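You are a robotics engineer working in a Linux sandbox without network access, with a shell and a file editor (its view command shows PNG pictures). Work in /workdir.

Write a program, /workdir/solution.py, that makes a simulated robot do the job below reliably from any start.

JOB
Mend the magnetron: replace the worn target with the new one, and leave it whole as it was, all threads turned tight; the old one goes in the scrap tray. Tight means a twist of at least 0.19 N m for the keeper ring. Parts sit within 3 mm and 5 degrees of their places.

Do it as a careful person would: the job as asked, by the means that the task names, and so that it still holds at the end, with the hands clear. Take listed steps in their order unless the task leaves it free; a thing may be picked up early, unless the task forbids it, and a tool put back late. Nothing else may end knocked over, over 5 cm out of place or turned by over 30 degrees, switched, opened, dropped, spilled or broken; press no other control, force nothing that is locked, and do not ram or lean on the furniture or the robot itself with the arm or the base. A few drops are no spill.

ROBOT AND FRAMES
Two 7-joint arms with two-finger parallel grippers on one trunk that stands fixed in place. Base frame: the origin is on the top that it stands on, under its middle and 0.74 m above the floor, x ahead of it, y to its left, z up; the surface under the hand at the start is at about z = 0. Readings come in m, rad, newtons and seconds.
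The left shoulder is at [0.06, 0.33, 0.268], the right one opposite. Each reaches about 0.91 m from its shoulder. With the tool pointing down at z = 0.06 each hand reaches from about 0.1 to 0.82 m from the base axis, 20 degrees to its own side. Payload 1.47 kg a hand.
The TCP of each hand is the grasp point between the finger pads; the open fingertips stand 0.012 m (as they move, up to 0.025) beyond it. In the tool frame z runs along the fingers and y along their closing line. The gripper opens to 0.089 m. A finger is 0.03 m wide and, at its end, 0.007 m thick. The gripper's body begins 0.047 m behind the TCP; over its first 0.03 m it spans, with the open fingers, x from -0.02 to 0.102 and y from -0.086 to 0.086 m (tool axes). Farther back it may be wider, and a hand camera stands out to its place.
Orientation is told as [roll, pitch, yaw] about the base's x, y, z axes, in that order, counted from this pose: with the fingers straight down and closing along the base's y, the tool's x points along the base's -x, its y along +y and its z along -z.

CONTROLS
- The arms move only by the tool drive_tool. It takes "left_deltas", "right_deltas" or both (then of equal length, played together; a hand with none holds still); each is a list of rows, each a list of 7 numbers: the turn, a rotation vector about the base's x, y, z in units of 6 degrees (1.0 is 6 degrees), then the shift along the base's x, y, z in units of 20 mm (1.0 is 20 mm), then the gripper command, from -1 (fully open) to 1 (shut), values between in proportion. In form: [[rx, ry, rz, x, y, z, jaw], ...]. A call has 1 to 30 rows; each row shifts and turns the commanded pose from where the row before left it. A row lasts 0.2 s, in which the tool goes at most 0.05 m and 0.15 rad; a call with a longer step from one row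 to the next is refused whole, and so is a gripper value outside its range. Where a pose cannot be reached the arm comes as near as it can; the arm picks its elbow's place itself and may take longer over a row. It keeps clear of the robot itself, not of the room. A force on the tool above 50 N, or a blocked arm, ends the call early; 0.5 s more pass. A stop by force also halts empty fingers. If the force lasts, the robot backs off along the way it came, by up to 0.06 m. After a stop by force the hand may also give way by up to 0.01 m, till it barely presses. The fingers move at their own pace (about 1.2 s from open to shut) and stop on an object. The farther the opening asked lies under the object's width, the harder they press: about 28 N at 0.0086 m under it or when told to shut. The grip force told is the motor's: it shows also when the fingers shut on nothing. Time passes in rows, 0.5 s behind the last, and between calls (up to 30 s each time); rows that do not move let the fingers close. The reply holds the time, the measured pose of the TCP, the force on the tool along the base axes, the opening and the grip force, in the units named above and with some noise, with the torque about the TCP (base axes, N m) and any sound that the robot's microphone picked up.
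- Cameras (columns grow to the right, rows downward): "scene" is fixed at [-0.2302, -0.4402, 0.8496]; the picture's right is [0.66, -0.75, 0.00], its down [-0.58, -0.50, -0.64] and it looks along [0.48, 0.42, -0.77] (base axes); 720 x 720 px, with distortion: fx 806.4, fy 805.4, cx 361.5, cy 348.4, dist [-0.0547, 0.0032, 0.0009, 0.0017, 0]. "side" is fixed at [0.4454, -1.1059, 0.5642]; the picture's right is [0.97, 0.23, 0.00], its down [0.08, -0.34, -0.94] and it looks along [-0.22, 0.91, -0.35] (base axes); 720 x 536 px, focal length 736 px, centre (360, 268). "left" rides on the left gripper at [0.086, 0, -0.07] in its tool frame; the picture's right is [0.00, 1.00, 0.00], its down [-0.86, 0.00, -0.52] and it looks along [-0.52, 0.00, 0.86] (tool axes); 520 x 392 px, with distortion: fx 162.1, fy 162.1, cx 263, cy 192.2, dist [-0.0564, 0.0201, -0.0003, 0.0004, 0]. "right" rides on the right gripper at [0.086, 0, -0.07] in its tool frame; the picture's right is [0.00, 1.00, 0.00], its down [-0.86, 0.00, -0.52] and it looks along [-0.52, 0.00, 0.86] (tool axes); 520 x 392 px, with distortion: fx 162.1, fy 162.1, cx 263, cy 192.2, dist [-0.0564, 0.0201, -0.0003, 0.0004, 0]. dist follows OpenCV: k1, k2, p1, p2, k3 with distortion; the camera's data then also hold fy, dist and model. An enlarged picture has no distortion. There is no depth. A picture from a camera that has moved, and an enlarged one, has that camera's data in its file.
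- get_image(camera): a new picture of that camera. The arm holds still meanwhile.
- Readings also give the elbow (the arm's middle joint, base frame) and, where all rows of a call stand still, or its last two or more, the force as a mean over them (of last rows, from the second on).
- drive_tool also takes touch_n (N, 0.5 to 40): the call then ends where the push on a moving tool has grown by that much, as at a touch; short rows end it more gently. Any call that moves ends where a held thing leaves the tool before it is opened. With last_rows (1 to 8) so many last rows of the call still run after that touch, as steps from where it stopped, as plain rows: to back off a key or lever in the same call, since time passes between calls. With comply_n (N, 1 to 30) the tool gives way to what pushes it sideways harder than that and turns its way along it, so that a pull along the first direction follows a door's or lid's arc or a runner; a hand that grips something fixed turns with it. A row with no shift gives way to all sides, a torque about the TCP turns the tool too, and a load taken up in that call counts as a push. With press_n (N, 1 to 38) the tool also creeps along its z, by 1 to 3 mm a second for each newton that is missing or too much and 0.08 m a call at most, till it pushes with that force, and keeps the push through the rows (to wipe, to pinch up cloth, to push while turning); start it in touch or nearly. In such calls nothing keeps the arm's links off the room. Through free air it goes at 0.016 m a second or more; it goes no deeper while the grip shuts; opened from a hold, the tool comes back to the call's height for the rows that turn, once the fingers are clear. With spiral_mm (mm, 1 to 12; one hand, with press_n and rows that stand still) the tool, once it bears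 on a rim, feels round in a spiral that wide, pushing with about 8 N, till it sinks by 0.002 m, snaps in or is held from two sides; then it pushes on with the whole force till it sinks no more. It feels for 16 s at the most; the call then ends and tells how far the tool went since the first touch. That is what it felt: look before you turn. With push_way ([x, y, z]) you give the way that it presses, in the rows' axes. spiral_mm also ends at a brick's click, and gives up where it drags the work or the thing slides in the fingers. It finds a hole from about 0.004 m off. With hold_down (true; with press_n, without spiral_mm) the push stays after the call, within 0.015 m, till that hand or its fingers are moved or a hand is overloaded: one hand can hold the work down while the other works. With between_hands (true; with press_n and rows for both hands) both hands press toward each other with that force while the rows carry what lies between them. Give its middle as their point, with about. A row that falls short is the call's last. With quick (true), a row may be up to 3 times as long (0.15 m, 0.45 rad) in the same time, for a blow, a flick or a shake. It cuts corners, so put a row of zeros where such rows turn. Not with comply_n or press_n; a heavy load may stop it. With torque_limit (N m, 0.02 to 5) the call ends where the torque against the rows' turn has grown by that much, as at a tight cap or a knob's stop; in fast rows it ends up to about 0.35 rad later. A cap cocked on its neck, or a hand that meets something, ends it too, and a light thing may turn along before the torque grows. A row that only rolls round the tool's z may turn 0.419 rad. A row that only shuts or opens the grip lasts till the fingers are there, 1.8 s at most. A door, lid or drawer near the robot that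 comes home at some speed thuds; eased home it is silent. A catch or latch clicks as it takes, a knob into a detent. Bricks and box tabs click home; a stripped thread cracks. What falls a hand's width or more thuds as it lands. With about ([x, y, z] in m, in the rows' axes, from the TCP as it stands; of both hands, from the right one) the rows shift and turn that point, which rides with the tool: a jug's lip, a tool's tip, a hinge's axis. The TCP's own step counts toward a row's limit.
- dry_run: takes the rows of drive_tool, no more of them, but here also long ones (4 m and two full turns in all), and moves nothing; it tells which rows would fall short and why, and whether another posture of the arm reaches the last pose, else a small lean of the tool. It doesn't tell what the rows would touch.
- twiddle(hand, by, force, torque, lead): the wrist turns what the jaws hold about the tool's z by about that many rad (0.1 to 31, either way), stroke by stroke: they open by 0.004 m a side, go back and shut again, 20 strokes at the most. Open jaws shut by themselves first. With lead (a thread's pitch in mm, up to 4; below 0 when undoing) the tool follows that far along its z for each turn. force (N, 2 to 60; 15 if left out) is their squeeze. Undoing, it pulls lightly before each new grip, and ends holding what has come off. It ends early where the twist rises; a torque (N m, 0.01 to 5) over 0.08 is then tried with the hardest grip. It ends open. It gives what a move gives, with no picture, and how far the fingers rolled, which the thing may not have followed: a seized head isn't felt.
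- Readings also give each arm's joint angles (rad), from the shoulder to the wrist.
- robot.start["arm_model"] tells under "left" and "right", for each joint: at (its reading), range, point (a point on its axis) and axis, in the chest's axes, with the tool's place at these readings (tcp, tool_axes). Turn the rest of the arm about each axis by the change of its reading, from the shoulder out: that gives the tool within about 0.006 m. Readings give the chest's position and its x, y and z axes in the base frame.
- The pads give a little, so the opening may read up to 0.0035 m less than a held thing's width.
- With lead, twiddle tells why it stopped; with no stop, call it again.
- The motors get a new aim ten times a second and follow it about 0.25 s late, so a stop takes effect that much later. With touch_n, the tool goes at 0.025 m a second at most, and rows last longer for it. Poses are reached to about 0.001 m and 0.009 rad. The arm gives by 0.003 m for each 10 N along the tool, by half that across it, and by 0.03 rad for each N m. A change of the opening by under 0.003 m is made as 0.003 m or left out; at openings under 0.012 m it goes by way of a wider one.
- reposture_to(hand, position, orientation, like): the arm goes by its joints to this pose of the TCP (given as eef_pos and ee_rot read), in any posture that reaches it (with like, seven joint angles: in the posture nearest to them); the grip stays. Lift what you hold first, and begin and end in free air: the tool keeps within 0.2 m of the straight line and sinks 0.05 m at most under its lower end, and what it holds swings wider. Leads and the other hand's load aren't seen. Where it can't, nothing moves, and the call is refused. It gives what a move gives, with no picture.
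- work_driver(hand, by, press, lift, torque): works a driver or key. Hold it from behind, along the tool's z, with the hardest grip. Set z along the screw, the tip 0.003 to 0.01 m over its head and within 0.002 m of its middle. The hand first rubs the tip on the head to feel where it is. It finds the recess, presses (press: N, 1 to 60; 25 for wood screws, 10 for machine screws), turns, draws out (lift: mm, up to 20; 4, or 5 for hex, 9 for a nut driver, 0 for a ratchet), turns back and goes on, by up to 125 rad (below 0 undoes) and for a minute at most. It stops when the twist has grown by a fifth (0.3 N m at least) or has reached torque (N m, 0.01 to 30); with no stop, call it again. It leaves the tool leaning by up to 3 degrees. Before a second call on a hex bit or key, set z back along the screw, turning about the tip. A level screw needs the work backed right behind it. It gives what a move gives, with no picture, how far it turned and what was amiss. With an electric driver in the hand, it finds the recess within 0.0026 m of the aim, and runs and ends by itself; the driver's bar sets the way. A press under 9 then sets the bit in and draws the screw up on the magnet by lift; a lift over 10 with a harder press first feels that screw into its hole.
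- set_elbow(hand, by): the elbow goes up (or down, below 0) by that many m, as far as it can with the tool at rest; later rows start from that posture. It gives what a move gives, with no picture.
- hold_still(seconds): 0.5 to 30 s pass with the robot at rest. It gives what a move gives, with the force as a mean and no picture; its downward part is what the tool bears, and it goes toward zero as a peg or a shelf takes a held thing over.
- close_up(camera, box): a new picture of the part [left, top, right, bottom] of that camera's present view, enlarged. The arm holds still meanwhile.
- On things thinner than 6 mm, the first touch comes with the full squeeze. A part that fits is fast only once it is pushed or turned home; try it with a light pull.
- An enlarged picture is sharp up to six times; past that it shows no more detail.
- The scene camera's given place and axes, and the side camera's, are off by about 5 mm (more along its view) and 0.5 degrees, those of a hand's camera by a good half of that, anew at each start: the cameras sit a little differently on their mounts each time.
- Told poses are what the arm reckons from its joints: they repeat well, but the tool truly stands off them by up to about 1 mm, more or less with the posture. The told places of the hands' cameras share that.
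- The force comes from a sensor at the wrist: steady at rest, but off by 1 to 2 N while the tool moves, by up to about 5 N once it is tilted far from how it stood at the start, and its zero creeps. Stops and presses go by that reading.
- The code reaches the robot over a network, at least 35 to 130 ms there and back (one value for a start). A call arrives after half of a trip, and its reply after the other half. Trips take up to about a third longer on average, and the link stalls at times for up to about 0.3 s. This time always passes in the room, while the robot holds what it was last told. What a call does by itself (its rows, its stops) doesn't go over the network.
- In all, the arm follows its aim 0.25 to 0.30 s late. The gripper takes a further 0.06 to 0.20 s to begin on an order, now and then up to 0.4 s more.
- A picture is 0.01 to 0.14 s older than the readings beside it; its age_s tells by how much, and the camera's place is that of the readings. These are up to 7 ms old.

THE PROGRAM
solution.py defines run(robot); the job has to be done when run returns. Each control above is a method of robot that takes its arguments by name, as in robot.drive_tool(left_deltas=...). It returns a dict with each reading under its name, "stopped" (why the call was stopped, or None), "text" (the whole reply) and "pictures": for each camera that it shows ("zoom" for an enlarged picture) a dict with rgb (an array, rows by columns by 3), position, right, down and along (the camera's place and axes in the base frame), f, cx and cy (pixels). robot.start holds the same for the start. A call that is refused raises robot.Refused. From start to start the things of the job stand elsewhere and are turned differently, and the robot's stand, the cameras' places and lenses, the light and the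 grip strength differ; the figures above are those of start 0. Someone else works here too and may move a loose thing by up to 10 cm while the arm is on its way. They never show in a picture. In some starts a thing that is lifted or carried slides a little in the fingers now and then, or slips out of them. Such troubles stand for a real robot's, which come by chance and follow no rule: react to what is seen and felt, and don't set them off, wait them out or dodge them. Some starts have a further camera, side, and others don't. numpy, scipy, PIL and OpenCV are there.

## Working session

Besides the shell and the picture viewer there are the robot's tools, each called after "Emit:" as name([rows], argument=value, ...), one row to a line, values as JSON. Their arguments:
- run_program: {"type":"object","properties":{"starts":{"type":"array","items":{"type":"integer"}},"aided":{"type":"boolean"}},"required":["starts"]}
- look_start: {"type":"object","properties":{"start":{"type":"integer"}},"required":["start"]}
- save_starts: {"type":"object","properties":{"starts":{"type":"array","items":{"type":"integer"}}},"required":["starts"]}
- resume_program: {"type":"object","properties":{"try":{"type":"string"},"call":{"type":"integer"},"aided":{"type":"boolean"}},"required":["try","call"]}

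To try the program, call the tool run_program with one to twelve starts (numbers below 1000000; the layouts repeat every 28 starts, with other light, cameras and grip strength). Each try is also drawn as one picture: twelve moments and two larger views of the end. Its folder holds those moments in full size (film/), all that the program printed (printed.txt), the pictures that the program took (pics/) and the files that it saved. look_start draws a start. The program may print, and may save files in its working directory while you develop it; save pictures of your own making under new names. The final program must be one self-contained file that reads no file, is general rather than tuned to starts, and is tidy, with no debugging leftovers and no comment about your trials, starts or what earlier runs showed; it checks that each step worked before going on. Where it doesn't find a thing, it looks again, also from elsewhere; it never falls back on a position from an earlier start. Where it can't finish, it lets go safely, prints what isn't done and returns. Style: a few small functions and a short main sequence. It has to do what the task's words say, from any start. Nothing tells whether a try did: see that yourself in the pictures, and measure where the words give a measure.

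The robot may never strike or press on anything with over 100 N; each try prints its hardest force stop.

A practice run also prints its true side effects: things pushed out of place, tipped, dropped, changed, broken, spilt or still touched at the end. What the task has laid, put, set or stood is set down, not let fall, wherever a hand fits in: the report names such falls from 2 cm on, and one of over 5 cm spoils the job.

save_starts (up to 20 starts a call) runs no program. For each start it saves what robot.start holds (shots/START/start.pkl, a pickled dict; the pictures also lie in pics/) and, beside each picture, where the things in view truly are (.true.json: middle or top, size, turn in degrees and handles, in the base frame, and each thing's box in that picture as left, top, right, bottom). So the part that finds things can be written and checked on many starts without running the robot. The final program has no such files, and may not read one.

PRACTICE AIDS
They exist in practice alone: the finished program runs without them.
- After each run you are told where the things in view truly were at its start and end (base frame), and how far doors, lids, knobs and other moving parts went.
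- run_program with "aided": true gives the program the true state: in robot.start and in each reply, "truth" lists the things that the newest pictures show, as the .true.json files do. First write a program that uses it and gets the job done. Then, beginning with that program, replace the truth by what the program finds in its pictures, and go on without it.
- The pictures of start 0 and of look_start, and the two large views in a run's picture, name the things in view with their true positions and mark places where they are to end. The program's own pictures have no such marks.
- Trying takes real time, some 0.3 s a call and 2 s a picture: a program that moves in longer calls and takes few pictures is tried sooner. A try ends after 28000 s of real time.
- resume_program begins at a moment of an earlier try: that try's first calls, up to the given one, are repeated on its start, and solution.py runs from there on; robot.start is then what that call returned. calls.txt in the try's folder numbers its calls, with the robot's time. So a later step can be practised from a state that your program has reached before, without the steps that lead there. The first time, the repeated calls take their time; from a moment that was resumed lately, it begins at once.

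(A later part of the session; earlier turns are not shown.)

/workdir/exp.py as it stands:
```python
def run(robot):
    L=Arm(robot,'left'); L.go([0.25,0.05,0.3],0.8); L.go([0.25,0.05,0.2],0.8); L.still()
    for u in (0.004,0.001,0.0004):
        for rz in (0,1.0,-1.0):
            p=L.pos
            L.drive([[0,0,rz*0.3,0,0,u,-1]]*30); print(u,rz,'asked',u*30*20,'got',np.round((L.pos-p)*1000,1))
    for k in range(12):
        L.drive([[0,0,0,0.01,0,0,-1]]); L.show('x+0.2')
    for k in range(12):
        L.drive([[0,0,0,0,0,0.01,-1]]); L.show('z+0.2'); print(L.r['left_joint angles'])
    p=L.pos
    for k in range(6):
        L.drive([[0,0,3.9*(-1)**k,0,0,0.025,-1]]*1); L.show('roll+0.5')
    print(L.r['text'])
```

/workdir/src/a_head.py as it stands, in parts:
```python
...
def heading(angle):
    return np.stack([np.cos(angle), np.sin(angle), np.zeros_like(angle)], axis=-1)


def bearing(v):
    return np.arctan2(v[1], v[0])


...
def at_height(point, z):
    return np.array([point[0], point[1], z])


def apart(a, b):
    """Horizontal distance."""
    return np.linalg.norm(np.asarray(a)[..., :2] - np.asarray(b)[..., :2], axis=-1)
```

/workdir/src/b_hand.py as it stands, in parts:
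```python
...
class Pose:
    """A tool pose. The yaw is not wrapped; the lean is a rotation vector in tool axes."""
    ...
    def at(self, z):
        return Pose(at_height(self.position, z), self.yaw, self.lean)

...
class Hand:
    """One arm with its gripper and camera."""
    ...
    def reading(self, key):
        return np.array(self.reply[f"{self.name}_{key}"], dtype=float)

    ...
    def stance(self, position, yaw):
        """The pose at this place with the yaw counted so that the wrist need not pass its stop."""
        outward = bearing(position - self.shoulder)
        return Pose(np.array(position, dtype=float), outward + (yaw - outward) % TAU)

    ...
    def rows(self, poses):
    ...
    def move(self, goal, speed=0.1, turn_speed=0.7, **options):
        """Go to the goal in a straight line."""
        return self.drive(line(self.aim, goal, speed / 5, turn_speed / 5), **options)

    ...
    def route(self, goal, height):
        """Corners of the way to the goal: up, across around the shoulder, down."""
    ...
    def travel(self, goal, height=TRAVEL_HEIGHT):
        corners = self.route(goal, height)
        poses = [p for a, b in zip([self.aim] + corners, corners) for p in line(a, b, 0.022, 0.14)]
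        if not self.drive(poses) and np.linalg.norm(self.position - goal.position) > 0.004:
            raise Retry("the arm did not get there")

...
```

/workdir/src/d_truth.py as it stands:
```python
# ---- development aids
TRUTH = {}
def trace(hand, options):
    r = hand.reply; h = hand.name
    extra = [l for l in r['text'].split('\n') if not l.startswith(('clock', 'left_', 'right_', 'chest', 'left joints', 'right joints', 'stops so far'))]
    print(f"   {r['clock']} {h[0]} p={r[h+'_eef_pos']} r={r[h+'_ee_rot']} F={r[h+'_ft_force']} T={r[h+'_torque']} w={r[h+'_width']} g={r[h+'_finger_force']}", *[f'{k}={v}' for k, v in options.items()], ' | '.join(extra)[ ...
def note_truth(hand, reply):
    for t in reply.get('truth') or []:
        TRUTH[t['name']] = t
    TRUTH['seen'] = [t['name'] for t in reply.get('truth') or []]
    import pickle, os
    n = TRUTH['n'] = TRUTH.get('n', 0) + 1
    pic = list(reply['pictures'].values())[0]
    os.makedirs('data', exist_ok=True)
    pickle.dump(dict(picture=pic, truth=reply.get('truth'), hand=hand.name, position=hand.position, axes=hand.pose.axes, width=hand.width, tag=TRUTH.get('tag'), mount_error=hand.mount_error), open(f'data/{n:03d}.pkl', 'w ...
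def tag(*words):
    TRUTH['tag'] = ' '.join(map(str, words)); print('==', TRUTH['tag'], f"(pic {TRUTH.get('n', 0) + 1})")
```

Emit:
run_program(starts=[5,16,8,2], aided=true)

```text
start 5: the program ran to its end; ended at 243 s after 164 calls; force stops 0; side effects: head worn is still touched; picture: runs/013_start5/film.png
truly, at the start (base frame, m): new target middle [0.322, 0.069, 0.029], turned -124.0 degrees; chimney middle [0.26, 0.23, 0.087], turned -90.0 degrees; ground shield middle [0.26, 0.23, 0.057], turned -90.0 degrees; shutter middle [0.26, 0.205, 0.116], turned -90.0 degrees; head scrap top [0.265, 0.43, 0.004], turned -90.0 degrees; target stand middle [0.322, 0.069, 0.013], turned -124.0 degrees; scrap tray middle [0.265, 0.43, 0.013], turned -90.0 degrees; leaflet middle [0.498, 0.254, 0.133], turned -84.0 degrees; glove box middle [0.565, 0.65, 0.035], turned -86.0 degrees
truly, at the end (base frame, m): new target middle [0.322, 0.069, 0.029], turned -124.0 degrees; chimney middle [0.25, -0.015, 0.012], turned -90.0 degrees; ground shield middle [0.36, -0.04, 0.025], turned -90.0 degrees; shutter middle [0.139, 0.074, 0.015], turned -90.0 degrees; worn target middle [0.261, 0.231, 0.074], turned -90.0 degrees; head scrap top [0.265, 0.43, 0.004], turned -90.0 degrees; target stand middle [0.322, 0.069, 0.013], turned -124.0 degrees; scrap tray middle [0.265, 0.43, 0.013], turned -90.0 degrees; leaflet middle [0.498, 0.254, 0.133], turned -84.0 degrees
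 
   229.6 l p=[0.1547, -0.0744, 0.0749] r=[-0.004, 0.005, 2.086] F=[0.1, -0.4, 0.0] T=[0.06, 0.02, -0.01] w=0.0672 g=0.1 
== set down keeper ring (pic 28)
truth keeper ring [ 0.155  -0.077   0.0005] 64 tilt 0 off [-0.9 -0.9  0.5] True
stance worn target [0.26  0.23  0.087] 2.07 0.0 0.022
   235.9 l p=[0.2595, 0.2299, 0.1077] r=[0.0, 0.002, 2.084] F=[-0.2, 0.2, 0.1] T=[-0.04, -0.02, 0.0] w=0.054 g=0.2 
== before grasp worn target (pic 29)
truth worn target [0.26 0.23 0.06] 90 tilt 0 off [0. 0. 0.] True
   238.5 l p=[0.2601, 0.2298, 0.0862] r=[-0.002, 0.002, 2.082] F=[-0.1, 0.0, 0.3] T=[0.01, -0.02, 0.0] w=0.054 g=0.1 touch_n=5 
   239.9 l p=[0.2596, 0.2295, 0.0863] r=[0.0, 0.004, 2.082] F=[-2.2, -1.0, 0.8] T=[-0.05, 0.05, 0.02] w=0.0375 g=27.7 
== gripped worn target (pic 30)
truth worn target [0.26 0.23 0.06] 90 tilt 0 off [0. 0. 0.] True
   241.3 l p=[0.2601, 0.2298, 0.0967] r=[-0.002, 0.004, 2.082] F=[-0.3, 0.1, -0.1] T=[-0.02, -0.05, 0.0] w=0.0375 g=27.8 
== lifted worn target (pic 31)
truth worn target [0.261 0.231 0.071] 90 tilt 0 off [0.5 0.7 0.6] True
unreachable 2.07 left hand would fall short: row 8 (row 8: the arm would meet the robot's body; short by 0.047 m and 0.0 rad; another posture of the arm reaches the last pose)
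unreachable 1.81 left hand would fall short: row 8 (row 8: the arm would meet the robot's body; short by 0.045 m and 0.0 rad; another posture of the arm reaches the last pose)
unreachable 2.33 left hand would fall short: row 8 (row 8: the arm would meet the robot's body; short by 0.048 m and 0.0 rad; another posture of the arm reaches the last pose)
unreachable 1.55 left hand would fall short: row 8 (row 8: the arm would meet the robot's body; short by 0.045 m and 0.0 rad; another posture of the arm reaches the last pose)
unreachable 2.59 left hand would fall short: row 8 (row 8: the arm would meet the robot's body; short by 0.047 m and 0.0 rad; another posture of the arm reaches the last pose)
unreachable 2.86 left hand would fall short: row 8 (row 8: the arm would meet the robot's body; short by 0.047 m and 0.0 rad; another posture of the arm reaches the last pose)
unreachable 1.29 left hand would fall short: row 8 (row 8: the arm would meet the robot's body; short by 0.045 m and 0.0 rad; another posture of the arm reaches the last pose)
unreachable 3.12 left hand would fall short: row 8 (row 8: the arm would meet the robot's body; short by 0.047 m and 0.0 rad; another posture of the arm reaches the last pose)
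FAILED no reach

start 16: the program ran to its end; ended at 25 s after 10 calls; force stops 0; side effects: none; picture: runs/013_start16/film.png
truly, at the start (base frame, m): new target middle [0.207, -0.378, 0.029], turned -82.0 degrees; chimney middle [0.16, -0.17, 0.087], turned -90.0 degrees; ground shield middle [0.16, -0.17, 0.057], turned -90.0 degrees; shutter middle [0.16, -0.195, 0.116], turned -90.0 degrees; head scrap top [0.165, 0.03, 0.004], turned -90.0 degrees; leaflet middle [0.355, -0.364, 0.133], turned -90.0 degrees; target stand middle [0.207, -0.378, 0.013], turned -82.0 degrees; glove box middle [0.465, 0.25, 0.035], turned -86.0 degrees; wash bottle middle [0.467, -0.736, 0.115], turned 60.0 degrees
truly, at the end (base frame, m): new target middle [0.207, -0.378, 0.029], turned -82.0 degrees; chimney middle [0.16, -0.17, 0.087], turned -90.0 degrees; ground shield middle [0.16, -0.17, 0.057], turned -90.0 degrees; shutter middle [0.16, -0.195, 0.116], turned -90.0 degrees; head scrap top [0.165, 0.03, 0.004], turned -90.0 degrees; leaflet middle [0.355, -0.364, 0.133], turned -90.0 degrees; scrap tray middle [0.165, 0.03, 0.013], turned -90.0 degrees; target stand middle [0.207, -0.378, 0.013], turned -82.0 degrees; wash bottle middle [0.467, -0.736, 0.115], turned 60.0 degrees
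   4.3 r p=[0.1449, -0.6383, 0.3395] r=[0.003, 0.0, -0.958] F=[-0.2, 0.0, 0.2] T=[0.0, -0.04, 0.01] w=0.0888 g=0.1 head pan, tilt: [-0.237, 1.204]
== survey (pic 1)
   7.5 l p=[0.2797, 0.1701, 0.3099] r=[-0.002, 0.002, 0.002] F=[0.2, -0.1, 0.2] T=[0.03, 0.02, 0.0] w=0.0888 g=0.0 head pan, tilt: [-0.237, 1.204]
   13.1 l p=[0.2801, 0.1702, 0.31] r=[0.0, -0.003, -3.142] F=[0.2, 0.0, -0.1] T=[0.01, 0.02, 0.0] w=0.0888 g=0.0 head pan, tilt: [-0.237, 1.204]
   17.4 l p=[0.2796, -0.1496, 0.3101] r=[-0.002, -0.005, 3.14] F=[0.7, -0.2, -0.1] T=[0.03, 0.1, 0.0] w=0.0888 g=0.0 head pan, tilt: [-0.237, 1.204]
   23.0 l p=[0.2801, -0.1505, 0.3099] r=[0.0, -0.003, -0.003] F=[0.5, 0.0, -0.2] T=[0.0, 0.06, -0.01] w=0.0888 g=0.0 head pan, tilt: [-0.237, 1.204]
== calibrate (pic 5)
   25.2 l p=[0.2194, -0.16, 0.2445] r=[0.002, -0.002, 0.185] F=[0.3, 0.0, -0.1] T=[0.0, 0.03, 0.0] w=0.0888 g=0.0 left hand out of reach, approached as far as the arm can: row 7 (row 7: the arm would meet the other arm; short by 0.014 m and 0.035 rad) | head pan, 
FAILED the arm did not get there

start 8: the program ran to its end; ended at 44 s after 41 calls; force stops 0; side effects: head shutter is still touched; picture: runs/013_start8/film.png
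truly, at the start (base frame, m): new target middle [0.194, -0.143, 0.029], turned -52.0 degrees; chimney middle [0.21, -0.02, 0.087], turned -90.0 degrees; ground shield middle [0.21, -0.02, 0.057], turned -90.0 degrees; shutter middle [0.21, -0.045, 0.116], turned -90.0 degrees; head scrap top [0.215, 0.18, 0.004], turned -90.0 degrees; leaflet middle [0.506, 0.014, 0.133], turned -98.0 degrees; scrap tray middle [0.215, 0.18, 0.013], turned -90.0 degrees; target stand middle [0.194, -0.143, 0.013], turned -52.0 degrees; glove box middle [0.515, 0.4, 0.035], turned -86.0 degrees
truly, at the end (base frame, m): new target middle [0.194, -0.143, 0.029], turned -52.0 degrees; chimney middle [0.21, -0.02, 0.087], turned -90.0 degrees; keeper ring middle [0.21, -0.02, 0.062], turned -90.0 degrees; ground shield middle [0.21, -0.02, 0.057], turned -90.0 degrees; shutter middle [0.21, -0.045, 0.139], turned -90.0 degrees; worn target middle [0.21, -0.02, 0.063], turned -90.0 degrees; head scrap top [0.215, 0.18, 0.004], turned -90.0 degrees; target stand middle [0.194, -0.143, 0.013], turned -52.0 degrees; scrap tray middle [0.215, 0.18, 0.013], turned -90.0 degrees; leaflet middle [0.506, 0.014, 0.133], turned -98.0 degrees
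  0.101 ] 90 tilt 0 off [0. 0. 0.] True
   40.5 l p=[0.2101, -0.0858, 0.1474] r=[0.002, 0.0, 3.14] F=[1.5, -1.4, -0.1] T=[-0.06, -0.07, 0.0] w=0.0218 g=27.8 heard: pop
   42.2 l p=[0.21, -0.0852, 0.1673] r=[0.0, 0.0, 3.138] F=[0.1, -0.1, -1.3] T=[-0.01, 0.02, -0.01] w=0.0218 g=27.5 
== lifted shutter (pic 10)
truth shutter [ 0.21   -0.0855  0.124 ] 90 tilt 1 off [-0.  -1.3 -0.1] True
parking shutter [ 0.06 -0.16  0.  ] 0.2051828452868316
unreachable 3.14 left hand would fall short: row 7, 8 (row 7: the arm would meet the other arm; short by 0.027 m and 0.0 rad; no clear posture reaches the last pose from here; it does with the tool turned by [0.0, -0.262, 0.0] rad about the base axes)
unreachable 3.4 left hand would fall short: row 7, 8 (row 7: the arm would meet the other arm; short by 0.023 m and 0.035 rad; no clear posture reaches the last pose from here; it does with the tool turned by [-0.122, -0.227, 0.0] rad about the base axes)
unreachable 2.88 left hand would fall short: row 7, 8 (row 7: the arm would meet the other arm; short by 0.026 m and 0.035 rad; no clear posture reaches the last pose from here; it does with the tool turned by [-0.07, -0.244, 0.0] rad about the base axes)
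unreachable 2.62 left hand would fall short: row 7, 8 (row 7: the arm would meet the other arm; short by 0.027 m and 0.087 rad; no clear posture reaches the last pose from here; it does with the tool turned by [-0.122, -0.227, 0.0] rad about the base axes)
unreachable 3.67 left hand would fall short: row 7, 8 (row 7: the arm would meet the other arm; short by 0.015 m and 0.052 rad; no clear posture reaches the last pose from here; it does with the tool turned by [-0.07, -0.244, 0.0] rad about the base axes)
unreachable 3.93 left hand would fall short: row 7, 8 (row 7: the arm would meet the other arm; short by 0.03 m and 0.14 rad; no clear posture reaches the last pose from here; it does with the tool turned by [0.0, -0.262, 0.0] rad about the base axes)
unreachable 2.36 left hand would fall short: row 7, 8 (row 7: the arm would meet the other arm; short by 0.029 m and 0.14 rad; no clear posture reaches the last pose from here; it does with the tool turned by [0.0, -0.262, 0.0] rad about the base axes)
unreachable 0.79 left hand would fall short: row 6, 7, 8 (row 6: the arm would meet the other arm; short by 0.029 m and 0.401 rad; no clear posture reaches the last pose from here; it does with the tool turned by [-0.192, -0.192, 0.0] rad about the base axes)
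FAILED no reach

start 2: the program ran to its end; ended at 240 s after 180 calls; force stops 0; side effects: none; picture: runs/013_start2/film.png
truly, at the start (base frame, m): new target middle [0.07, -0.175, 0.029], turned -68.0 degrees; chimney middle [0.21, -0.02, 0.087], turned -90.0 degrees; ground shield middle [0.21, -0.02, 0.057], turned -90.0 degrees; shutter middle [0.21, -0.045, 0.116], turned -90.0 degrees; head scrap top [0.215, 0.18, 0.004], turned -90.0 degrees; leaflet middle [0.505, -0.057, 0.133], turned -103.0 degrees; scrap tray middle [0.215, 0.18, 0.013], turned -90.0 degrees; glove box middle [0.515, 0.4, 0.035], turned -86.0 degrees
truly, at the end (base frame, m): new target middle [0.07, -0.175, 0.029], turned -68.0 degrees; chimney middle [0.248, -0.21, 0.012], turned -90.0 degrees; keeper ring middle [0.335, -0.05, 0.008], turned 163.0 degrees; ground shield middle [0.33, 0.23, 0.025], turned -90.0 degrees; shutter middle [0.336, 0.104, 0.015], turned -60.0 degrees; worn target middle [0.215, 0.179, 0.007], turned -90.0 degrees; head scrap top [0.215, 0.18, 0.004], turned -90.0 degrees; scrap tray middle [0.215, 0.18, 0.013], turned -90.0 degrees; leaflet middle [0.505, -0.057, 0.133], turned -103.0 degrees; glove box middle [0.515, 0.4, 0.035], turned -86.0 degrees; target stand middle [0.07, -0.175, 0.013], turned -68.0 degrees
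uch as was asked; the commanded pose now lies on the row's line, as far along as t
   238.1 l p=[0.2149, 0.1796, 0.0307] r=[0.002, 0.004, 2.082] F=[0.1, 0.2, 0.5] T=[-0.03, 0.0, 0.02] w=0.0536 g=0.0 
   239.3 l p=[0.2146, 0.1799, 0.0718] r=[0.002, 0.004, 2.082] F=[0.0, 0.0, -0.1] T=[0.01, -0.01, 0.0] w=0.0536 g=0.0 
== set down worn target (pic 33)
truth worn target [0.215 0.179 0.004] 90 tilt 0 off [ 0.7 -0.3  0. ] True
unreachable 2.33 left hand would fall short: row 7, 8 (row 7: the arm would meet the other arm; short by 0.035 m and 0.017 rad; no clear posture reaches the last pose from here; it does with the tool turned by [-0.192, -0.175, 0.0] rad about the base axes)
unreachable 2.59 left hand would fall short: row 7, 8 (row 7: the arm would meet the other arm; short by 0.04 m and 0.052 rad; no clear posture reaches the last pose from here; it does with the tool turned by [-0.14, -0.227, 0.0] rad about the base axes)
unreachable 3.12 left hand would fall short: row 7, 8 (row 7: the arm would meet the other arm; short by 0.041 m and 0.105 rad; no clear posture reaches the last pose from here; it does with the tool turned by [-0.192, -0.175, 0.0] rad about the base axes)
unreachable 3.64 left hand would fall short: row 7, 8 (row 7: the arm would meet the robot's body; short by 0.025 m and 0.105 rad; no clear posture reaches the last pose from here; it does with the tool turned by [-0.227, -0.122, 0.0] rad about the base axes)
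unreachable 0.5 left hand would fall short: row 6, 7, 8 (row 6: the arm would meet the other arm; short by 0.011 m and 0.052 rad; no clear posture reaches the last pose from here; it does with the tool turned by [-0.227, -0.122, 0.0] rad about the base axes)
unreachable 3.9 left hand would fall short: row 7, 8 (row 7: the arm would meet the robot's body; short by 0.041 m and 0.192 rad; no clear posture reaches the last pose from here; it does with the tool turned by [-0.192, -0.175, 0.0] rad about the base axes)
unreachable -0.02 left hand would fall short: row 7, 8 (row 7: the arm would meet the other arm; short by 0.033 m and 0.192 rad; no clear posture reaches the last pose from here; it does with the tool turned by [-0.262, 0.0, 0.0] rad about the base axes)
unreachable 2.86 left hand would fall short: row 7, 8 (row 7: the arm would meet the other arm; short by 0.043 m and 0.087 rad; no clear posture reaches the last pose from here; it does with the tool turned by [-0.227, -0.122, 0.0] rad about the base axes)
FAILED no reach
```

```bash
cd /workdir; ls -la --time-style=full-iso runs/013_*/printed.txt runs/013_*/data/001.pkl | cut -c30-; python - <<'E'
import pickle
for s in range(28):
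    st=pickle.load(open(f'/workdir/shots/{s}/start.pkl','rb'))
    print(s,list(st['pictures']),[k for k in st if 'head' in k], st['pictures'].get('scene',{}).get('position'))
E
grep -A9 "gripped keeper" runs/013_start5/printed.txt | head -14 | cut -c1-150;  grep -A9 "gripped keeper" runs/013_start2/printed.txt | head -14 | cut -c1-150; grep -E "SLID|MOVED|RETRY|TOUCHED|WRONG|STROKES" runs/013*/printed.txt
```

```text
28 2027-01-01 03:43:21.133973865 +0000 runs/013_start16/data/001.pkl
74 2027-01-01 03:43:35.954983403 +0000 runs/013_start16/printed.txt
77 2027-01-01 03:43:22.380875467 +0000 runs/013_start2/data/001.pkl
29 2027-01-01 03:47:32.472108136 +0000 runs/013_start2/printed.txt
80 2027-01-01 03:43:29.567766937 +0000 runs/013_start5/data/001.pkl
43 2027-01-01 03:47:28.031193039 +0000 runs/013_start5/printed.txt
03 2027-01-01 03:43:21.891180346 +0000 runs/013_start8/data/001.pkl
73 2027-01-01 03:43:55.778014914 +0000 runs/013_start8/printed.txt
0 ['scene', 'right', 'left', 'side'] [] [-0.2302 -0.4402  0.8496]
1 ['scene', 'right', 'left', 'side'] [] [0.4209 0.9427 0.869 ]
2 ['scene', 'right', 'left', 'side'] [] [-0.2742 -0.375   0.7694]
3 ['scene', 'right', 'left', 'side'] [] [-0.2394 -0.4325  0.7877]
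4 ['scene', 'right', 'left', 'side'] [] [-0.104   0.3662  0.7476]
5 ['scene', 'right', 'left', 'side'] [] [-0.0652  0.8841  0.6109]
6 ['scene', 'right', 'left', 'side'] [] [-0.1392 -0.3815  0.6307]
7 ['scene', 'right', 'left', 'side'] [] [-0.2011  0.3521  0.7566]
8 ['scene', 'right', 'left', 'side'] [] [-0.1969 -0.454   0.6492]
9 ['scene', 'right', 'left', 'side'] [] [-0.2169 -0.2882  0.7833]
10 ['scene', 'right', 'left', 'side'] [] [0.234  0.6006 0.7468]
11 ['scene', 'right', 'left', 'side'] [] [-0.4255 -0.4796  0.6397]
12 ['scene', 'right', 'left', 'side'] [] [-0.2998 -0.299   0.7178]
13 ['scene', 'right', 'left', 'side'] [] [ 0.0553 -0.3592  0.8718]
14 ['scene', 'right', 'left', 'side'] [] [-0.2009 -0.2767  0.842 ]
15 ['scene', 'right', 'left', 'side'] [] [-0.2236  0.8882  1.056 ]
16 ['scene', 'right', 'left', 'side'] ['head pan, tilt'] [-0.1047 -0.0134  0.7786]
17 ['scene', 'right', 'left', 'side'] [] [0.2336 0.7838 0.8133]
18 ['scene', 'right', 'left', 'side'] [] [-0.3154  0.3621  0.6135]
19 ['scene', 'right', 'left', 'side'] [] [-0.1633 -0.1455  0.7712]
20 ['scene', 'right', 'left', 'side'] [] [-0.0942 -0.3246  0.694 ]
21 ['scene', 'right', 'left', 'side'] [] [-0.272   0.4206  0.7491]
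22 ['scene', 'right', 'left', 'side'] [] [0.1791 1.3469 1.3549]
23 ['scene', 'right', 'left', 'side'] [] [-0.168  -0.5293  0.7711]
24 ['scene', 'right', 'left', 'side'] [] [0.4316 0.6348 0.5932]
25 ['scene', 'right', 'left', 'side'] [] [ 0.7881 -0.6636  0.9224]
26 ['scene', 'right', 'left', 'side'] [] [-0.1639 -0.3343  0.842 ]
27 ['scene', 'right', 'left', 'side'] [] [-0.1364 -0.5366  0.7731]
== gripped keeper ring (pic 24)
truth keeper ring [0.26   0.23   0.0545] 90 tilt 0 off [ 0.  0. -0.] True
   132.3 l p=[0.2593, 0.2307, 0.0794] r=[0.002, 0.005, 0.899] F=[-3.6, 3.2, 1.9] T=[0.07, 0.15, -0.21] w=0.0507 g=27.9 
   133.3 l p=[0.2592, 0.2306, 0.0794] r=[0.002, -0.002, 0.925] F=[-2.5, 4.8, 1.1] T=[-0.03, -0.04, -0.32] w=0.0507 g=27.4 
   134.4 l p=[0.2591, 0.2306, 0.0794] r=[0.002, -0.002, 0.956] F=[-1.6, 3.3, 0.1] T=[-0.02, -0.03, -0.35] w=0.0504 g=27.1 
   135.5 l p=[0.259, 0.2305, 0.0794] r=[0.002, -0.003, 0.986] F=[-1.2, 3.6, 0.2] T=[-0.04, 0.04, -0.35] w=0.0507 g=27.3 
   136.5 l p=[0.259, 0.2305, 0.0794] r=[0.002, -0.002, 1.017] F=[-2.3, 3.3, 1.4] T=[-0.01, 0.04, -0.35] w=0.0507 g=27.1 
   137.6 l p=[0.259, 0.2305, 0.0794] r=[0.002, -0.004, 1.044] F=[-2.9, 4.3, 0.7] T=[-0.02, 0.0, -0.34] w=0.0507 g=26.9 
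   140.8 l p=[0.2585, 0.2303, 0.0796] r=[0.0, -0.004, 2.796] F=[-3.3, 0.4, 0.0] T=[0.17, 0.09, -0.05] w=0.0507 g=27.0 
   142.3 l p=[0.2603, 0.23, 0.0799] r=[-0.005, 0.0, 2.798] F=[-0.1, 0.5, 0.0] T=[-0.07, -0.02, -0.01] w=0.0619 g=0.0 
--
== gripped keeper ring (pic 25)
truth keeper ring [0.261  0.23   0.0615] 105 tilt 0 off [ 1.  -1.   0.6] True
   216.7 l p=[0.26, 0.2298, 0.1056] r=[0.0, -0.004, 2.801] F=[-0.1, 0.2, -0.8] T=[-0.02, -0.02, -0.01] w=0.0507 g=27.1 
== gripped keeper ring (pic 24)
truth keeper ring [ 0.21   -0.02    0.0545] 90 tilt 0 off [0. 0. 0.] True
   126.5 l p=[0.2103, -0.0199, 0.0799] r=[0.003, 0.0, 0.897] F=[0.5, 1.4, 0.9] T=[-0.1, 0.01, -0.35] w=0.0508 g=26.9 
   127.5 l p=[0.2103, -0.0199, 0.0799] r=[0.003, 0.0, 0.925] F=[0.2, 0.9, 1.0] T=[0.0, 0.0, -0.35] w=0.0508 g=27.4 
   128.5 l p=[0.2103, -0.0199, 0.0799] r=[0.002, 0.0, 0.953] F=[-0.2, 0.5, 0.3] T=[0.03, -0.05, -0.34] w=0.0508 g=26.9 
   129.5 l p=[0.2103, -0.0199, 0.0799] r=[0.002, 0.0, 0.981] F=[0.0, 0.3, 1.0] T=[0.08, -0.01, -0.34] w=0.0508 g=27.2 
   130.5 l p=[0.2103, -0.0199, 0.0799] r=[0.002, 0.0, 1.014] F=[0.0, 1.0, 1.0] T=[-0.05, 0.0, -0.32] w=0.0508 g=26.9 
   131.5 l p=[0.2103, -0.0199, 0.0799] r=[0.001, 0.0, 1.047] F=[0.2, 0.8, 0.5] T=[-0.02, 0.02, -0.31] w=0.0508 g=27.5 
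   134.7 l p=[0.2112, -0.0197, 0.0804] r=[0.0, 0.002, 2.801] F=[1.0, 2.8, 2.3] T=[-0.03, 0.0, -0.04] w=0.0508 g=27.4 
   135.9 l p=[0.2102, -0.0202, 0.0803] r=[0.002, 0.001, 2.792] F=[-0.1, -0.2, 0.1] T=[0.03, -0.01, 0.0] w=0.0621 g=0.0 
--
== gripped keeper ring (pic 25)
truth keeper ring [ 0.209  -0.021   0.0605] 114 tilt 0 off [-1.2 -0.5 -0.6] True
   206.0 l p=[0.2096, -0.0201, 0.1069] r=[-0.002, 0.005, 2.797] F=[0.0, 0.2, -0.6] T=[-0.03, -0.02, 0.01] w=0.0513 g=27.4 
runs/013_start2/printed.txt:STROKES 10
runs/013_start5/printed.txt:STROKES 10
```

View /workdir/runs/013_start16/film.png

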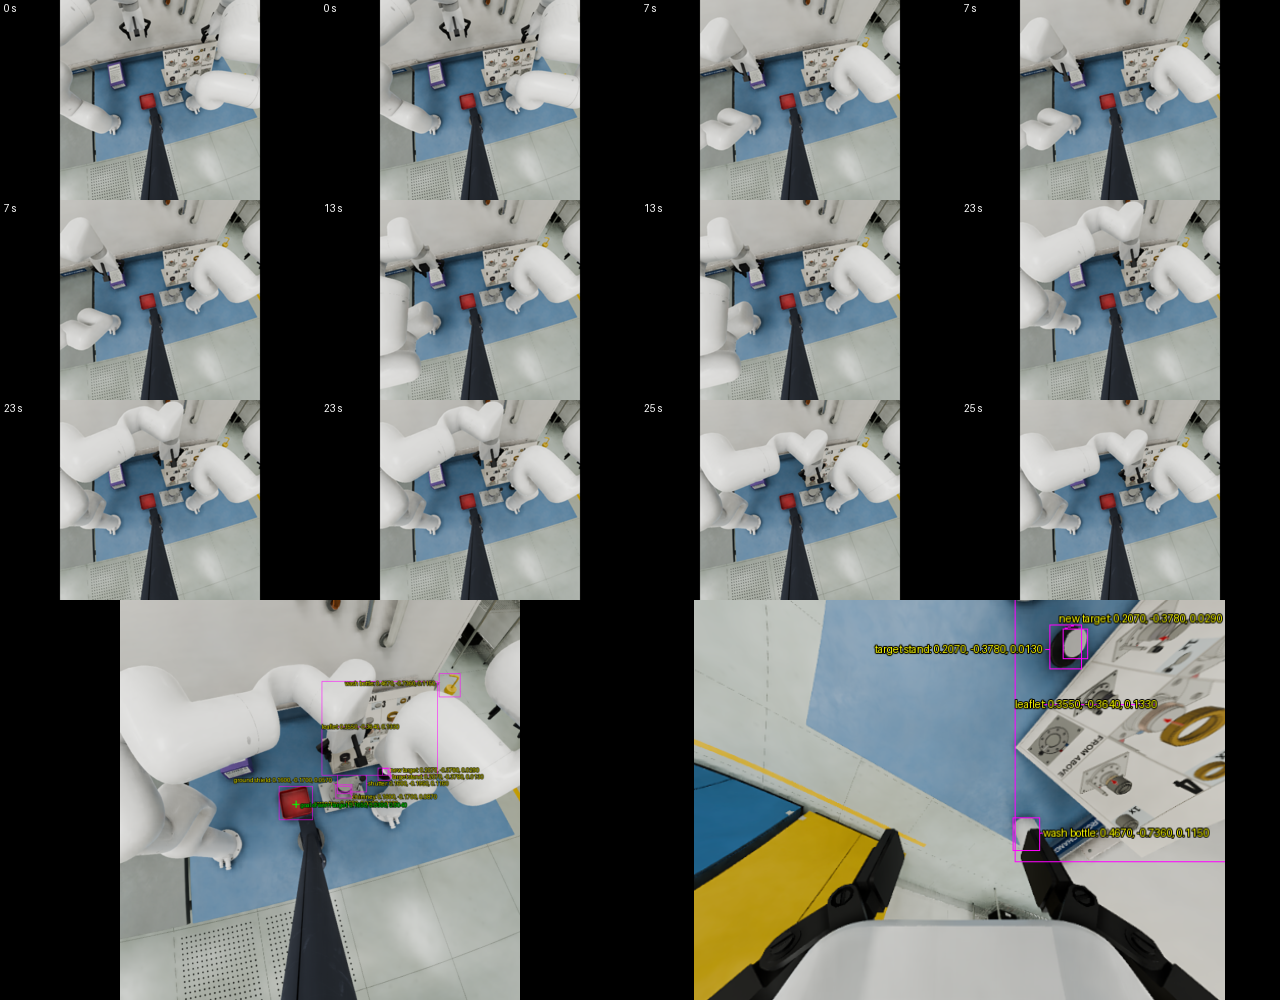

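```bash
cd /workdir && python - <<'E'
import pickle
keys=[tuple(pickle.load(open(f'/workdir/shots/{s}/start.pkl','rb'))['left_eef_pos'][:2]) for s in range(6)]
open('exp.py','w').write(f'KEYS={[list(map(float,k)) for k in keys]}\n'+'''
import pickle
def run(robot):
    k=int(np.argmin([apart(q,robot.start['left_eef_pos']) for q in KEYS]))
    hands=[Hand(robot,'left'),Hand(robot,'right')]
    hand,idle=hands[k//3],hands[1-k//3]; rel=[1.7,np.pi,2*np.pi-1.7][k%3]
    out=idle.side*np.pi/2
    idle.travel(Pose(at_height(idle.shoulder+0.52*heading(out),0.34),idle.aim.yaw+out-bearing(idle.position-idle.shoulder)),0.34)
    print(idle.reading('joint angles'),idle.reading('elbow'))
    p=np.array([0.28,hand.side*0.1,0.31])
    hand.travel(hand.stance(p,bearing(p-hand.shoulder)+rel),0.31); hand.move(hand.aim.at(0.2))
    print(hand.reading('joint angles'),hand.reading('elbow'))
    res={}
    for x in np.arange(0.06,0.37,0.03):
        for y in np.arange(-0.45,0.5,0.03):
            p=np.array([x,y*hand.side,0.03])
            if min(apart(p,h.shoulder) for h in hands)<0.12 or apart(p,[0,0])<0.09: continue
            goal=hand.stance(p,bearing(p-hand.shoulder)+rel)
            try: t=robot.dry_run(**hand.rows(hand.route(goal,0.175)))['text']
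            except robot.Refused as e: t='refused '+str(e)
            res[(round(x,2),round(y,2))]=t
    pickle.dump((hand.name,rel,res),open('reach.pkl','wb'))
''')
E
cat src/a_head.py src/b_hand.py src/c_bench.py src/d_truth.py exp.py > solution.py
```

```text
(no output)
```

Emit:
run_program(starts=[0,1,2,3,4,5], aided=true)

```text
start 0: the program ran to its end; ended at 35 s after 297 calls; force stops 0; side effects: none; picture: runs/014_start0/film.png
truly, at the start (base frame, m): new target middle [0.067, -0.162, 0.029], turned -67.0 degrees; chimney middle [0.21, -0.02, 0.087], turned -90.0 degrees; ground shield middle [0.21, -0.02, 0.057], turned -90.0 degrees; shutter middle [0.21, -0.045, 0.116], turned -90.0 degrees; head scrap top [0.215, 0.18, 0.004], turned -90.0 degrees; leaflet middle [0.502, -0.114, 0.133], turned -93.0 degrees; scrap tray middle [0.215, 0.18, 0.013], turned -90.0 degrees; glove box middle [0.515, 0.4, 0.035], turned -86.0 degrees; target stand middle [0.067, -0.162, 0.013], turned -67.0 degrees
truly, at the end (base frame, m): new target middle [0.067, -0.162, 0.029], turned -67.0 degrees; chimney middle [0.21, -0.02, 0.087], turned -90.0 degrees; ground shield middle [0.21, -0.02, 0.057], turned -90.0 degrees; shutter middle [0.21, -0.045, 0.116], turned -90.0 degrees; head scrap top [0.215, 0.18, 0.004], turned -90.0 degrees; scrap tray middle [0.215, 0.18, 0.013], turned -90.0 degrees; leaflet middle [0.502, -0.114, 0.133], turned -93.0 degrees; target stand middle [0.067, -0.162, 0.013], turned -67.0 degrees; glove box middle [0.515, 0.4, 0.035], turned -86.0 degrees
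   6.6 r p=[0.0971, -0.7617, 0.3444] r=[0.0, 0.002, -1.693] F=[0.1, 0.4, 0.1] T=[-0.06, 0.01, 0.01] w=0.0887 g=0.0 
   8.2 r p=[0.0604, -0.8504, 0.3402] r=[0.002, 0.001, -1.969] F=[-0.1, 0.1, -0.2] T=[-0.02, -0.03, 0.01] w=0.0887 g=0.0 
[ 0.565 -1.023 -1.243  1.456 -1.026  1.909 -2.103] [-0.1171 -0.501   0.435 ]
   11.2 l p=[0.2803, 0.0995, 0.3099] r=[0.0, -0.005, 0.894] F=[0.1, 0.1, -0.2] T=[-0.02, 0.03, -0.02] w=0.0887 g=0.0 
   13.0 l p=[0.2795, 0.1, 0.1991] r=[0.004, -0.005, 0.894] F=[0.1, 0.1, -0.3] T=[0.0, 0.03, 0.0] w=0.0887 g=0.1 
[ 0.911 -0.494 -0.093  2.588 -0.056  1.051 -1.389] [0.007  0.4061 0.551 ]

start 1: the program ran to its end; ended at 58 s after 297 calls; force stops 0; side effects: none; picture: runs/014_start1/film.png
truly, at the start (base frame, m): new target middle [0.139, -0.171, 0.029], turned -102.0 degrees; chimney middle [0.21, -0.02, 0.087], turned -90.0 degrees; ground shield middle [0.21, -0.02, 0.057], turned -90.0 degrees; shutter middle [0.21, -0.045, 0.116], turned -90.0 degrees; head scrap top [0.215, 0.18, 0.004], turned -90.0 degrees; leaflet middle [0.519, -0.125, 0.133], turned -86.0 degrees; scrap tray middle [0.215, 0.18, 0.013], turned -90.0 degrees; target stand middle [0.139, -0.171, 0.013], turned -102.0 degrees
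truly, at the end (base frame, m): new target middle [0.139, -0.171, 0.029], turned -102.0 degrees; chimney middle [0.21, -0.02, 0.087], turned -90.0 degrees; ground shield middle [0.21, -0.02, 0.057], turned -90.0 degrees; shutter middle [0.21, -0.045, 0.116], turned -90.0 degrees; head scrap top [0.215, 0.18, 0.004], turned -90.0 degrees; scrap tray middle [0.215, 0.18, 0.013], turned -90.0 degrees; leaflet middle [0.519, -0.125, 0.133], turned -86.0 degrees; target stand middle [0.139, -0.171, 0.013], turned -102.0 degrees; glove box middle [0.515, 0.4, 0.035], turned -86.0 degrees
   6.7 r p=[0.1289, -0.7246, 0.3399] r=[0.0, 0.0, -1.54] F=[-0.1, -0.4, 0.3] T=[0.06, -0.01, 0.0] w=0.0888 g=0.1 
   8.7 r p=[0.0598, -0.85, 0.3403] r=[0.002, 0.0, -1.911] F=[-0.2, -0.1, 0.1] T=[0.01, -0.03, -0.01] w=0.0888 g=0.1 
[ 0.592 -1.087 -1.183  1.452 -1.096  1.967 -2.135] [-0.1198 -0.5101  0.4219]
   13.0 l p=[0.2798, 0.0997, 0.3096] r=[0.0, 0.002, 2.332] F=[-0.3, 0.2, -0.1] T=[-0.01, -0.04, -0.02] w=0.0888 g=0.1 
   14.9 l p=[0.2802, 0.0993, 0.2008] r=[-0.002, 0.002, 2.328] F=[-0.3, 0.0, 0.3] T=[0.0, -0.04, -0.01] w=0.0888 g=0.1 
[ 0.347 -0.543  0.422  2.581  0.243  1.075 -0.215] [-0.051   0.3469  0.5439]

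start 2: the program ran to its end; ended at 37 s after 298 calls; force stops 0; side effects: none; picture: runs/014_start2/film.png
truly, at the start (base frame, m): new target middle [0.07, -0.175, 0.029], turned -68.0 degrees; chimney middle [0.21, -0.02, 0.087], turned -90.0 degrees; ground shield middle [0.21, -0.02, 0.057], turned -90.0 degrees; shutter middle [0.21, -0.045, 0.116], turned -90.0 degrees; head scrap top [0.215, 0.18, 0.004], turned -90.0 degrees; leaflet middle [0.505, -0.057, 0.133], turned -103.0 degrees; scrap tray middle [0.215, 0.18, 0.013], turned -90.0 degrees; glove box middle [0.515, 0.4, 0.035], turned -86.0 degrees
truly, at the end (base frame, m): new target middle [0.07, -0.175, 0.029], turned -68.0 degrees; chimney middle [0.21, -0.02, 0.087], turned -90.0 degrees; ground shield middle [0.21, -0.02, 0.057], turned -90.0 degrees; shutter middle [0.21, -0.045, 0.116], turned -90.0 degrees; head scrap top [0.215, 0.18, 0.004], turned -90.0 degrees; scrap tray middle [0.215, 0.18, 0.013], turned -90.0 degrees; leaflet middle [0.505, -0.057, 0.133], turned -103.0 degrees; target stand middle [0.07, -0.175, 0.013], turned -68.0 degrees; glove box middle [0.515, 0.4, 0.035], turned -86.0 degrees
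   6.6 r p=[0.1079, -0.7386, 0.3446] r=[0.002, -0.004, -1.711] F=[0.0, -0.4, 0.1] T=[0.04, 0.01, 0.0] w=0.0888 g=0.1 
   8.4 r p=[0.0603, -0.8496, 0.34] r=[0.002, 0.0, -2.052] F=[-0.1, -0.2, 0.0] T=[0.03, -0.01, -0.01] w=0.0888 g=0.0 
[ 0.546 -0.983 -1.274  1.466 -0.986  1.874 -2.037] [-0.1149 -0.4951  0.4432]
   15.1 l p=[0.2852, 0.1011, 0.3104] r=[0.003, 0.003, -2.633] F=[0.1, 0.1, 0.0] T=[-0.01, 0.02, 0.01] w=0.0888 g=0.0 
   15.9 l p=[0.28, 0.0998, 0.3097] r=[0.002, 0.001, -2.511] F=[0.0, 0.0, 0.2] T=[0.0, 0.0, 0.0] w=0.0888 g=0.0 
   17.7 l p=[0.2796, 0.1, 0.1997] r=[0.002, 0.001, -2.513] F=[0.1, 0.2, 0.4] T=[-0.03, 0.02, 0.01] w=0.0888 g=0.0 
[ 0.773 -0.497  0.033  2.592  0.017  1.045  1.421] [-0.0081  0.394   0.5511]

start 3: the program ran to its end; ended at 54 s after 297 calls; force stops 0; side effects: none; picture: runs/014_start3/film.png
truly, at the start (base frame, m): new target middle [0.076, -0.137, 0.029], turned -113.0 degrees; chimney middle [0.21, -0.02, 0.087], turned -90.0 degrees; ground shield middle [0.21, -0.02, 0.057], turned -90.0 degrees; shutter middle [0.21, -0.045, 0.116], turned -90.0 degrees; head scrap top [0.215, 0.18, 0.004], turned -90.0 degrees; leaflet middle [0.493, -0.112, 0.133], turned -101.0 degrees; glove box middle [0.515, 0.4, 0.035], turned -86.0 degrees; scrap tray middle [0.215, 0.18, 0.013], turned -90.0 degrees
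truly, at the end (base frame, m): new target middle [0.076, -0.137, 0.029], turned -113.0 degrees; chimney middle [0.21, -0.02, 0.087], turned -90.0 degrees; ground shield middle [0.21, -0.02, 0.057], turned -90.0 degrees; shutter middle [0.21, -0.045, 0.116], turned -90.0 degrees; head scrap top [0.215, 0.18, 0.004], turned -90.0 degrees; leaflet middle [0.493, -0.112, 0.133], turned -101.0 degrees; target stand middle [0.076, -0.137, 0.013], turned -113.0 degrees; scrap tray middle [0.215, 0.18, 0.013], turned -90.0 degrees
   6.7 l p=[0.151, 0.6828, 0.3397] r=[-0.002, -0.003, 1.464] F=[0.1, -0.1, -0.1] T=[0.01, 0.0, 0.0] w=0.0888 g=0.0 
   9.2 l p=[0.0598, 0.8498, 0.3392] r=[0.002, 0.003, 1.958] F=[0.1, -0.5, -0.1] T=[0.06, 0.0, 0.01] w=0.0888 g=0.1 
[ 0.466 -0.602 -1.593  1.506 -0.602  1.614 -2.344] [-0.0662  0.4519  0.509 ]
   15.9 r p=[0.2799, -0.1001, 0.31] r=[0.002, -0.002, 2.51] F=[0.0, -0.1, -0.5] T=[0.02, 0.0, 0.0] w=0.0888 g=0.0 
   17.8 r p=[0.2797, -0.1005, 0.1997] r=[0.003, -0.002, 2.51] F=[-0.1, -0.1, -0.2] T=[0.03, -0.02, 0.01] w=0.0888 g=0.0 
[ 0.394 -0.531  0.377  2.583  0.216  1.072  1.251] [-0.0462 -0.3529  0.5449]

start 4: the program ran to its end; ended at 35 s after 297 calls; force stops 0; side effects: none; picture: runs/014_start4/film.png
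truly, at the start (base frame, m): new target middle [0.309, -0.196, 0.029], turned -99.0 degrees; chimney middle [0.21, -0.12, 0.087], turned -90.0 degrees; ground shield middle [0.21, -0.12, 0.057], turned -90.0 degrees; shutter middle [0.21, -0.145, 0.116], turned -90.0 degrees; wash bottle middle [0.517, -0.686, 0.115], turned 60.0 degrees; leaflet middle [0.505, -0.276, 0.133], turned -88.0 degrees; glove box middle [0.515, 0.3, 0.035], turned -86.0 degrees; scrap tray middle [0.215, 0.08, 0.013], turned -90.0 degrees; target stand middle [0.309, -0.196, 0.013], turned -99.0 degrees
truly, at the end (base frame, m): new target middle [0.309, -0.196, 0.029], turned -99.0 degrees; chimney middle [0.21, -0.12, 0.087], turned -90.0 degrees; ground shield middle [0.21, -0.12, 0.057], turned -90.0 degrees; shutter middle [0.21, -0.145, 0.116], turned -90.0 degrees; head scrap top [0.215, 0.08, 0.004], turned -90.0 degrees; target stand middle [0.309, -0.196, 0.013], turned -99.0 degrees; scrap tray middle [0.215, 0.08, 0.013], turned -90.0 degrees; leaflet middle [0.505, -0.276, 0.133], turned -88.0 degrees
   6.6 l p=[0.1846, 0.5946, 0.3404] r=[0.0, 0.002, 1.532] F=[-0.1, -0.4, 0.0] T=[0.06, -0.02, 0.0] w=0.0889 g=0.0 
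   10.0 l p=[0.0604, 0.8502, 0.3397] r=[0.002, 0.0, 2.218] F=[0.2, -0.1, -0.1] T=[0.03, 0.01, 0.0] w=0.0889 g=0.0 
[ 0.501 -0.424 -1.78   1.524 -0.414  1.529 -2.204] [-0.03    0.4381  0.5311]
   16.6 r p=[0.2795, -0.0998, 0.3101] r=[0.002, -0.002, -2.334] F=[-0.2, 0.4, -0.3] T=[-0.05, -0.02, 0.0] w=0.0889 g=0.0 
   18.3 r p=[0.2794, -0.0999, 0.2001] r=[0.001, -0.003, -2.335] F=[0.0, -0.1, -0.4] T=[0.0, 0.0, 0.01] w=0.0889 g=0.1 
[ 0.283 -0.559  0.48   2.58   0.278  1.087 -0.239] [-0.058  -0.339   0.5411]

start 5: the program ran to its end; ended at 39 s after 296 calls; force stops 0; side effects: none; picture: runs/014_start5/film.png
truly, at the start (base frame, m): new target middle [0.322, 0.069, 0.029], turned -124.0 degrees; chimney middle [0.26, 0.23, 0.087], turned -90.0 degrees; ground shield middle [0.26, 0.23, 0.057], turned -90.0 degrees; shutter middle [0.26, 0.205, 0.116], turned -90.0 degrees; head scrap top [0.265, 0.43, 0.004], turned -90.0 degrees; target stand middle [0.322, 0.069, 0.013], turned -124.0 degrees; scrap tray middle [0.265, 0.43, 0.013], turned -90.0 degrees; leaflet middle [0.498, 0.254, 0.133], turned -84.0 degrees; glove box middle [0.565, 0.65, 0.035], turned -86.0 degrees
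truly, at the end (base frame, m): new target middle [0.322, 0.069, 0.029], turned -124.0 degrees; chimney middle [0.26, 0.23, 0.087], turned -90.0 degrees; ground shield middle [0.26, 0.23, 0.057], turned -90.0 degrees; shutter middle [0.26, 0.205, 0.116], turned -90.0 degrees; head scrap top [0.265, 0.43, 0.004], turned -90.0 degrees; target stand middle [0.322, 0.069, 0.013], turned -124.0 degrees; wash bottle middle [0.567, -0.336, 0.115], turned 60.0 degrees; leaflet middle [0.498, 0.254, 0.133], turned -84.0 degrees
   5.5 l p=[0.0595, 0.8497, 0.3402] r=[0.0, 0.0, 0.96] F=[0.1, -0.1, 0.1] T=[0.02, 0.01, 0.0] w=0.0888 g=0.1 
[-1.346  0.15  -0.251  1.543  0.037  1.454  2.505] [0.068  0.4248 0.5501]
   8.5 r p=[0.2797, -0.1, 0.3091] r=[-0.002, -0.002, -0.896] F=[-0.1, 0.2, 0.0] T=[-0.03, -0.02, 0.0] w=0.0888 g=0.2 
   10.4 r p=[0.2796, -0.1004, 0.1998] r=[-0.004, -0.003, -0.892] F=[-0.2, 0.0, 0.1] T=[0.02, -0.03, 0.0] w=0.0888 g=0.0 
[ 0.681 -0.497  0.119  2.587  0.063  1.054 -1.494] [-0.0169 -0.384   0.55  ]
```

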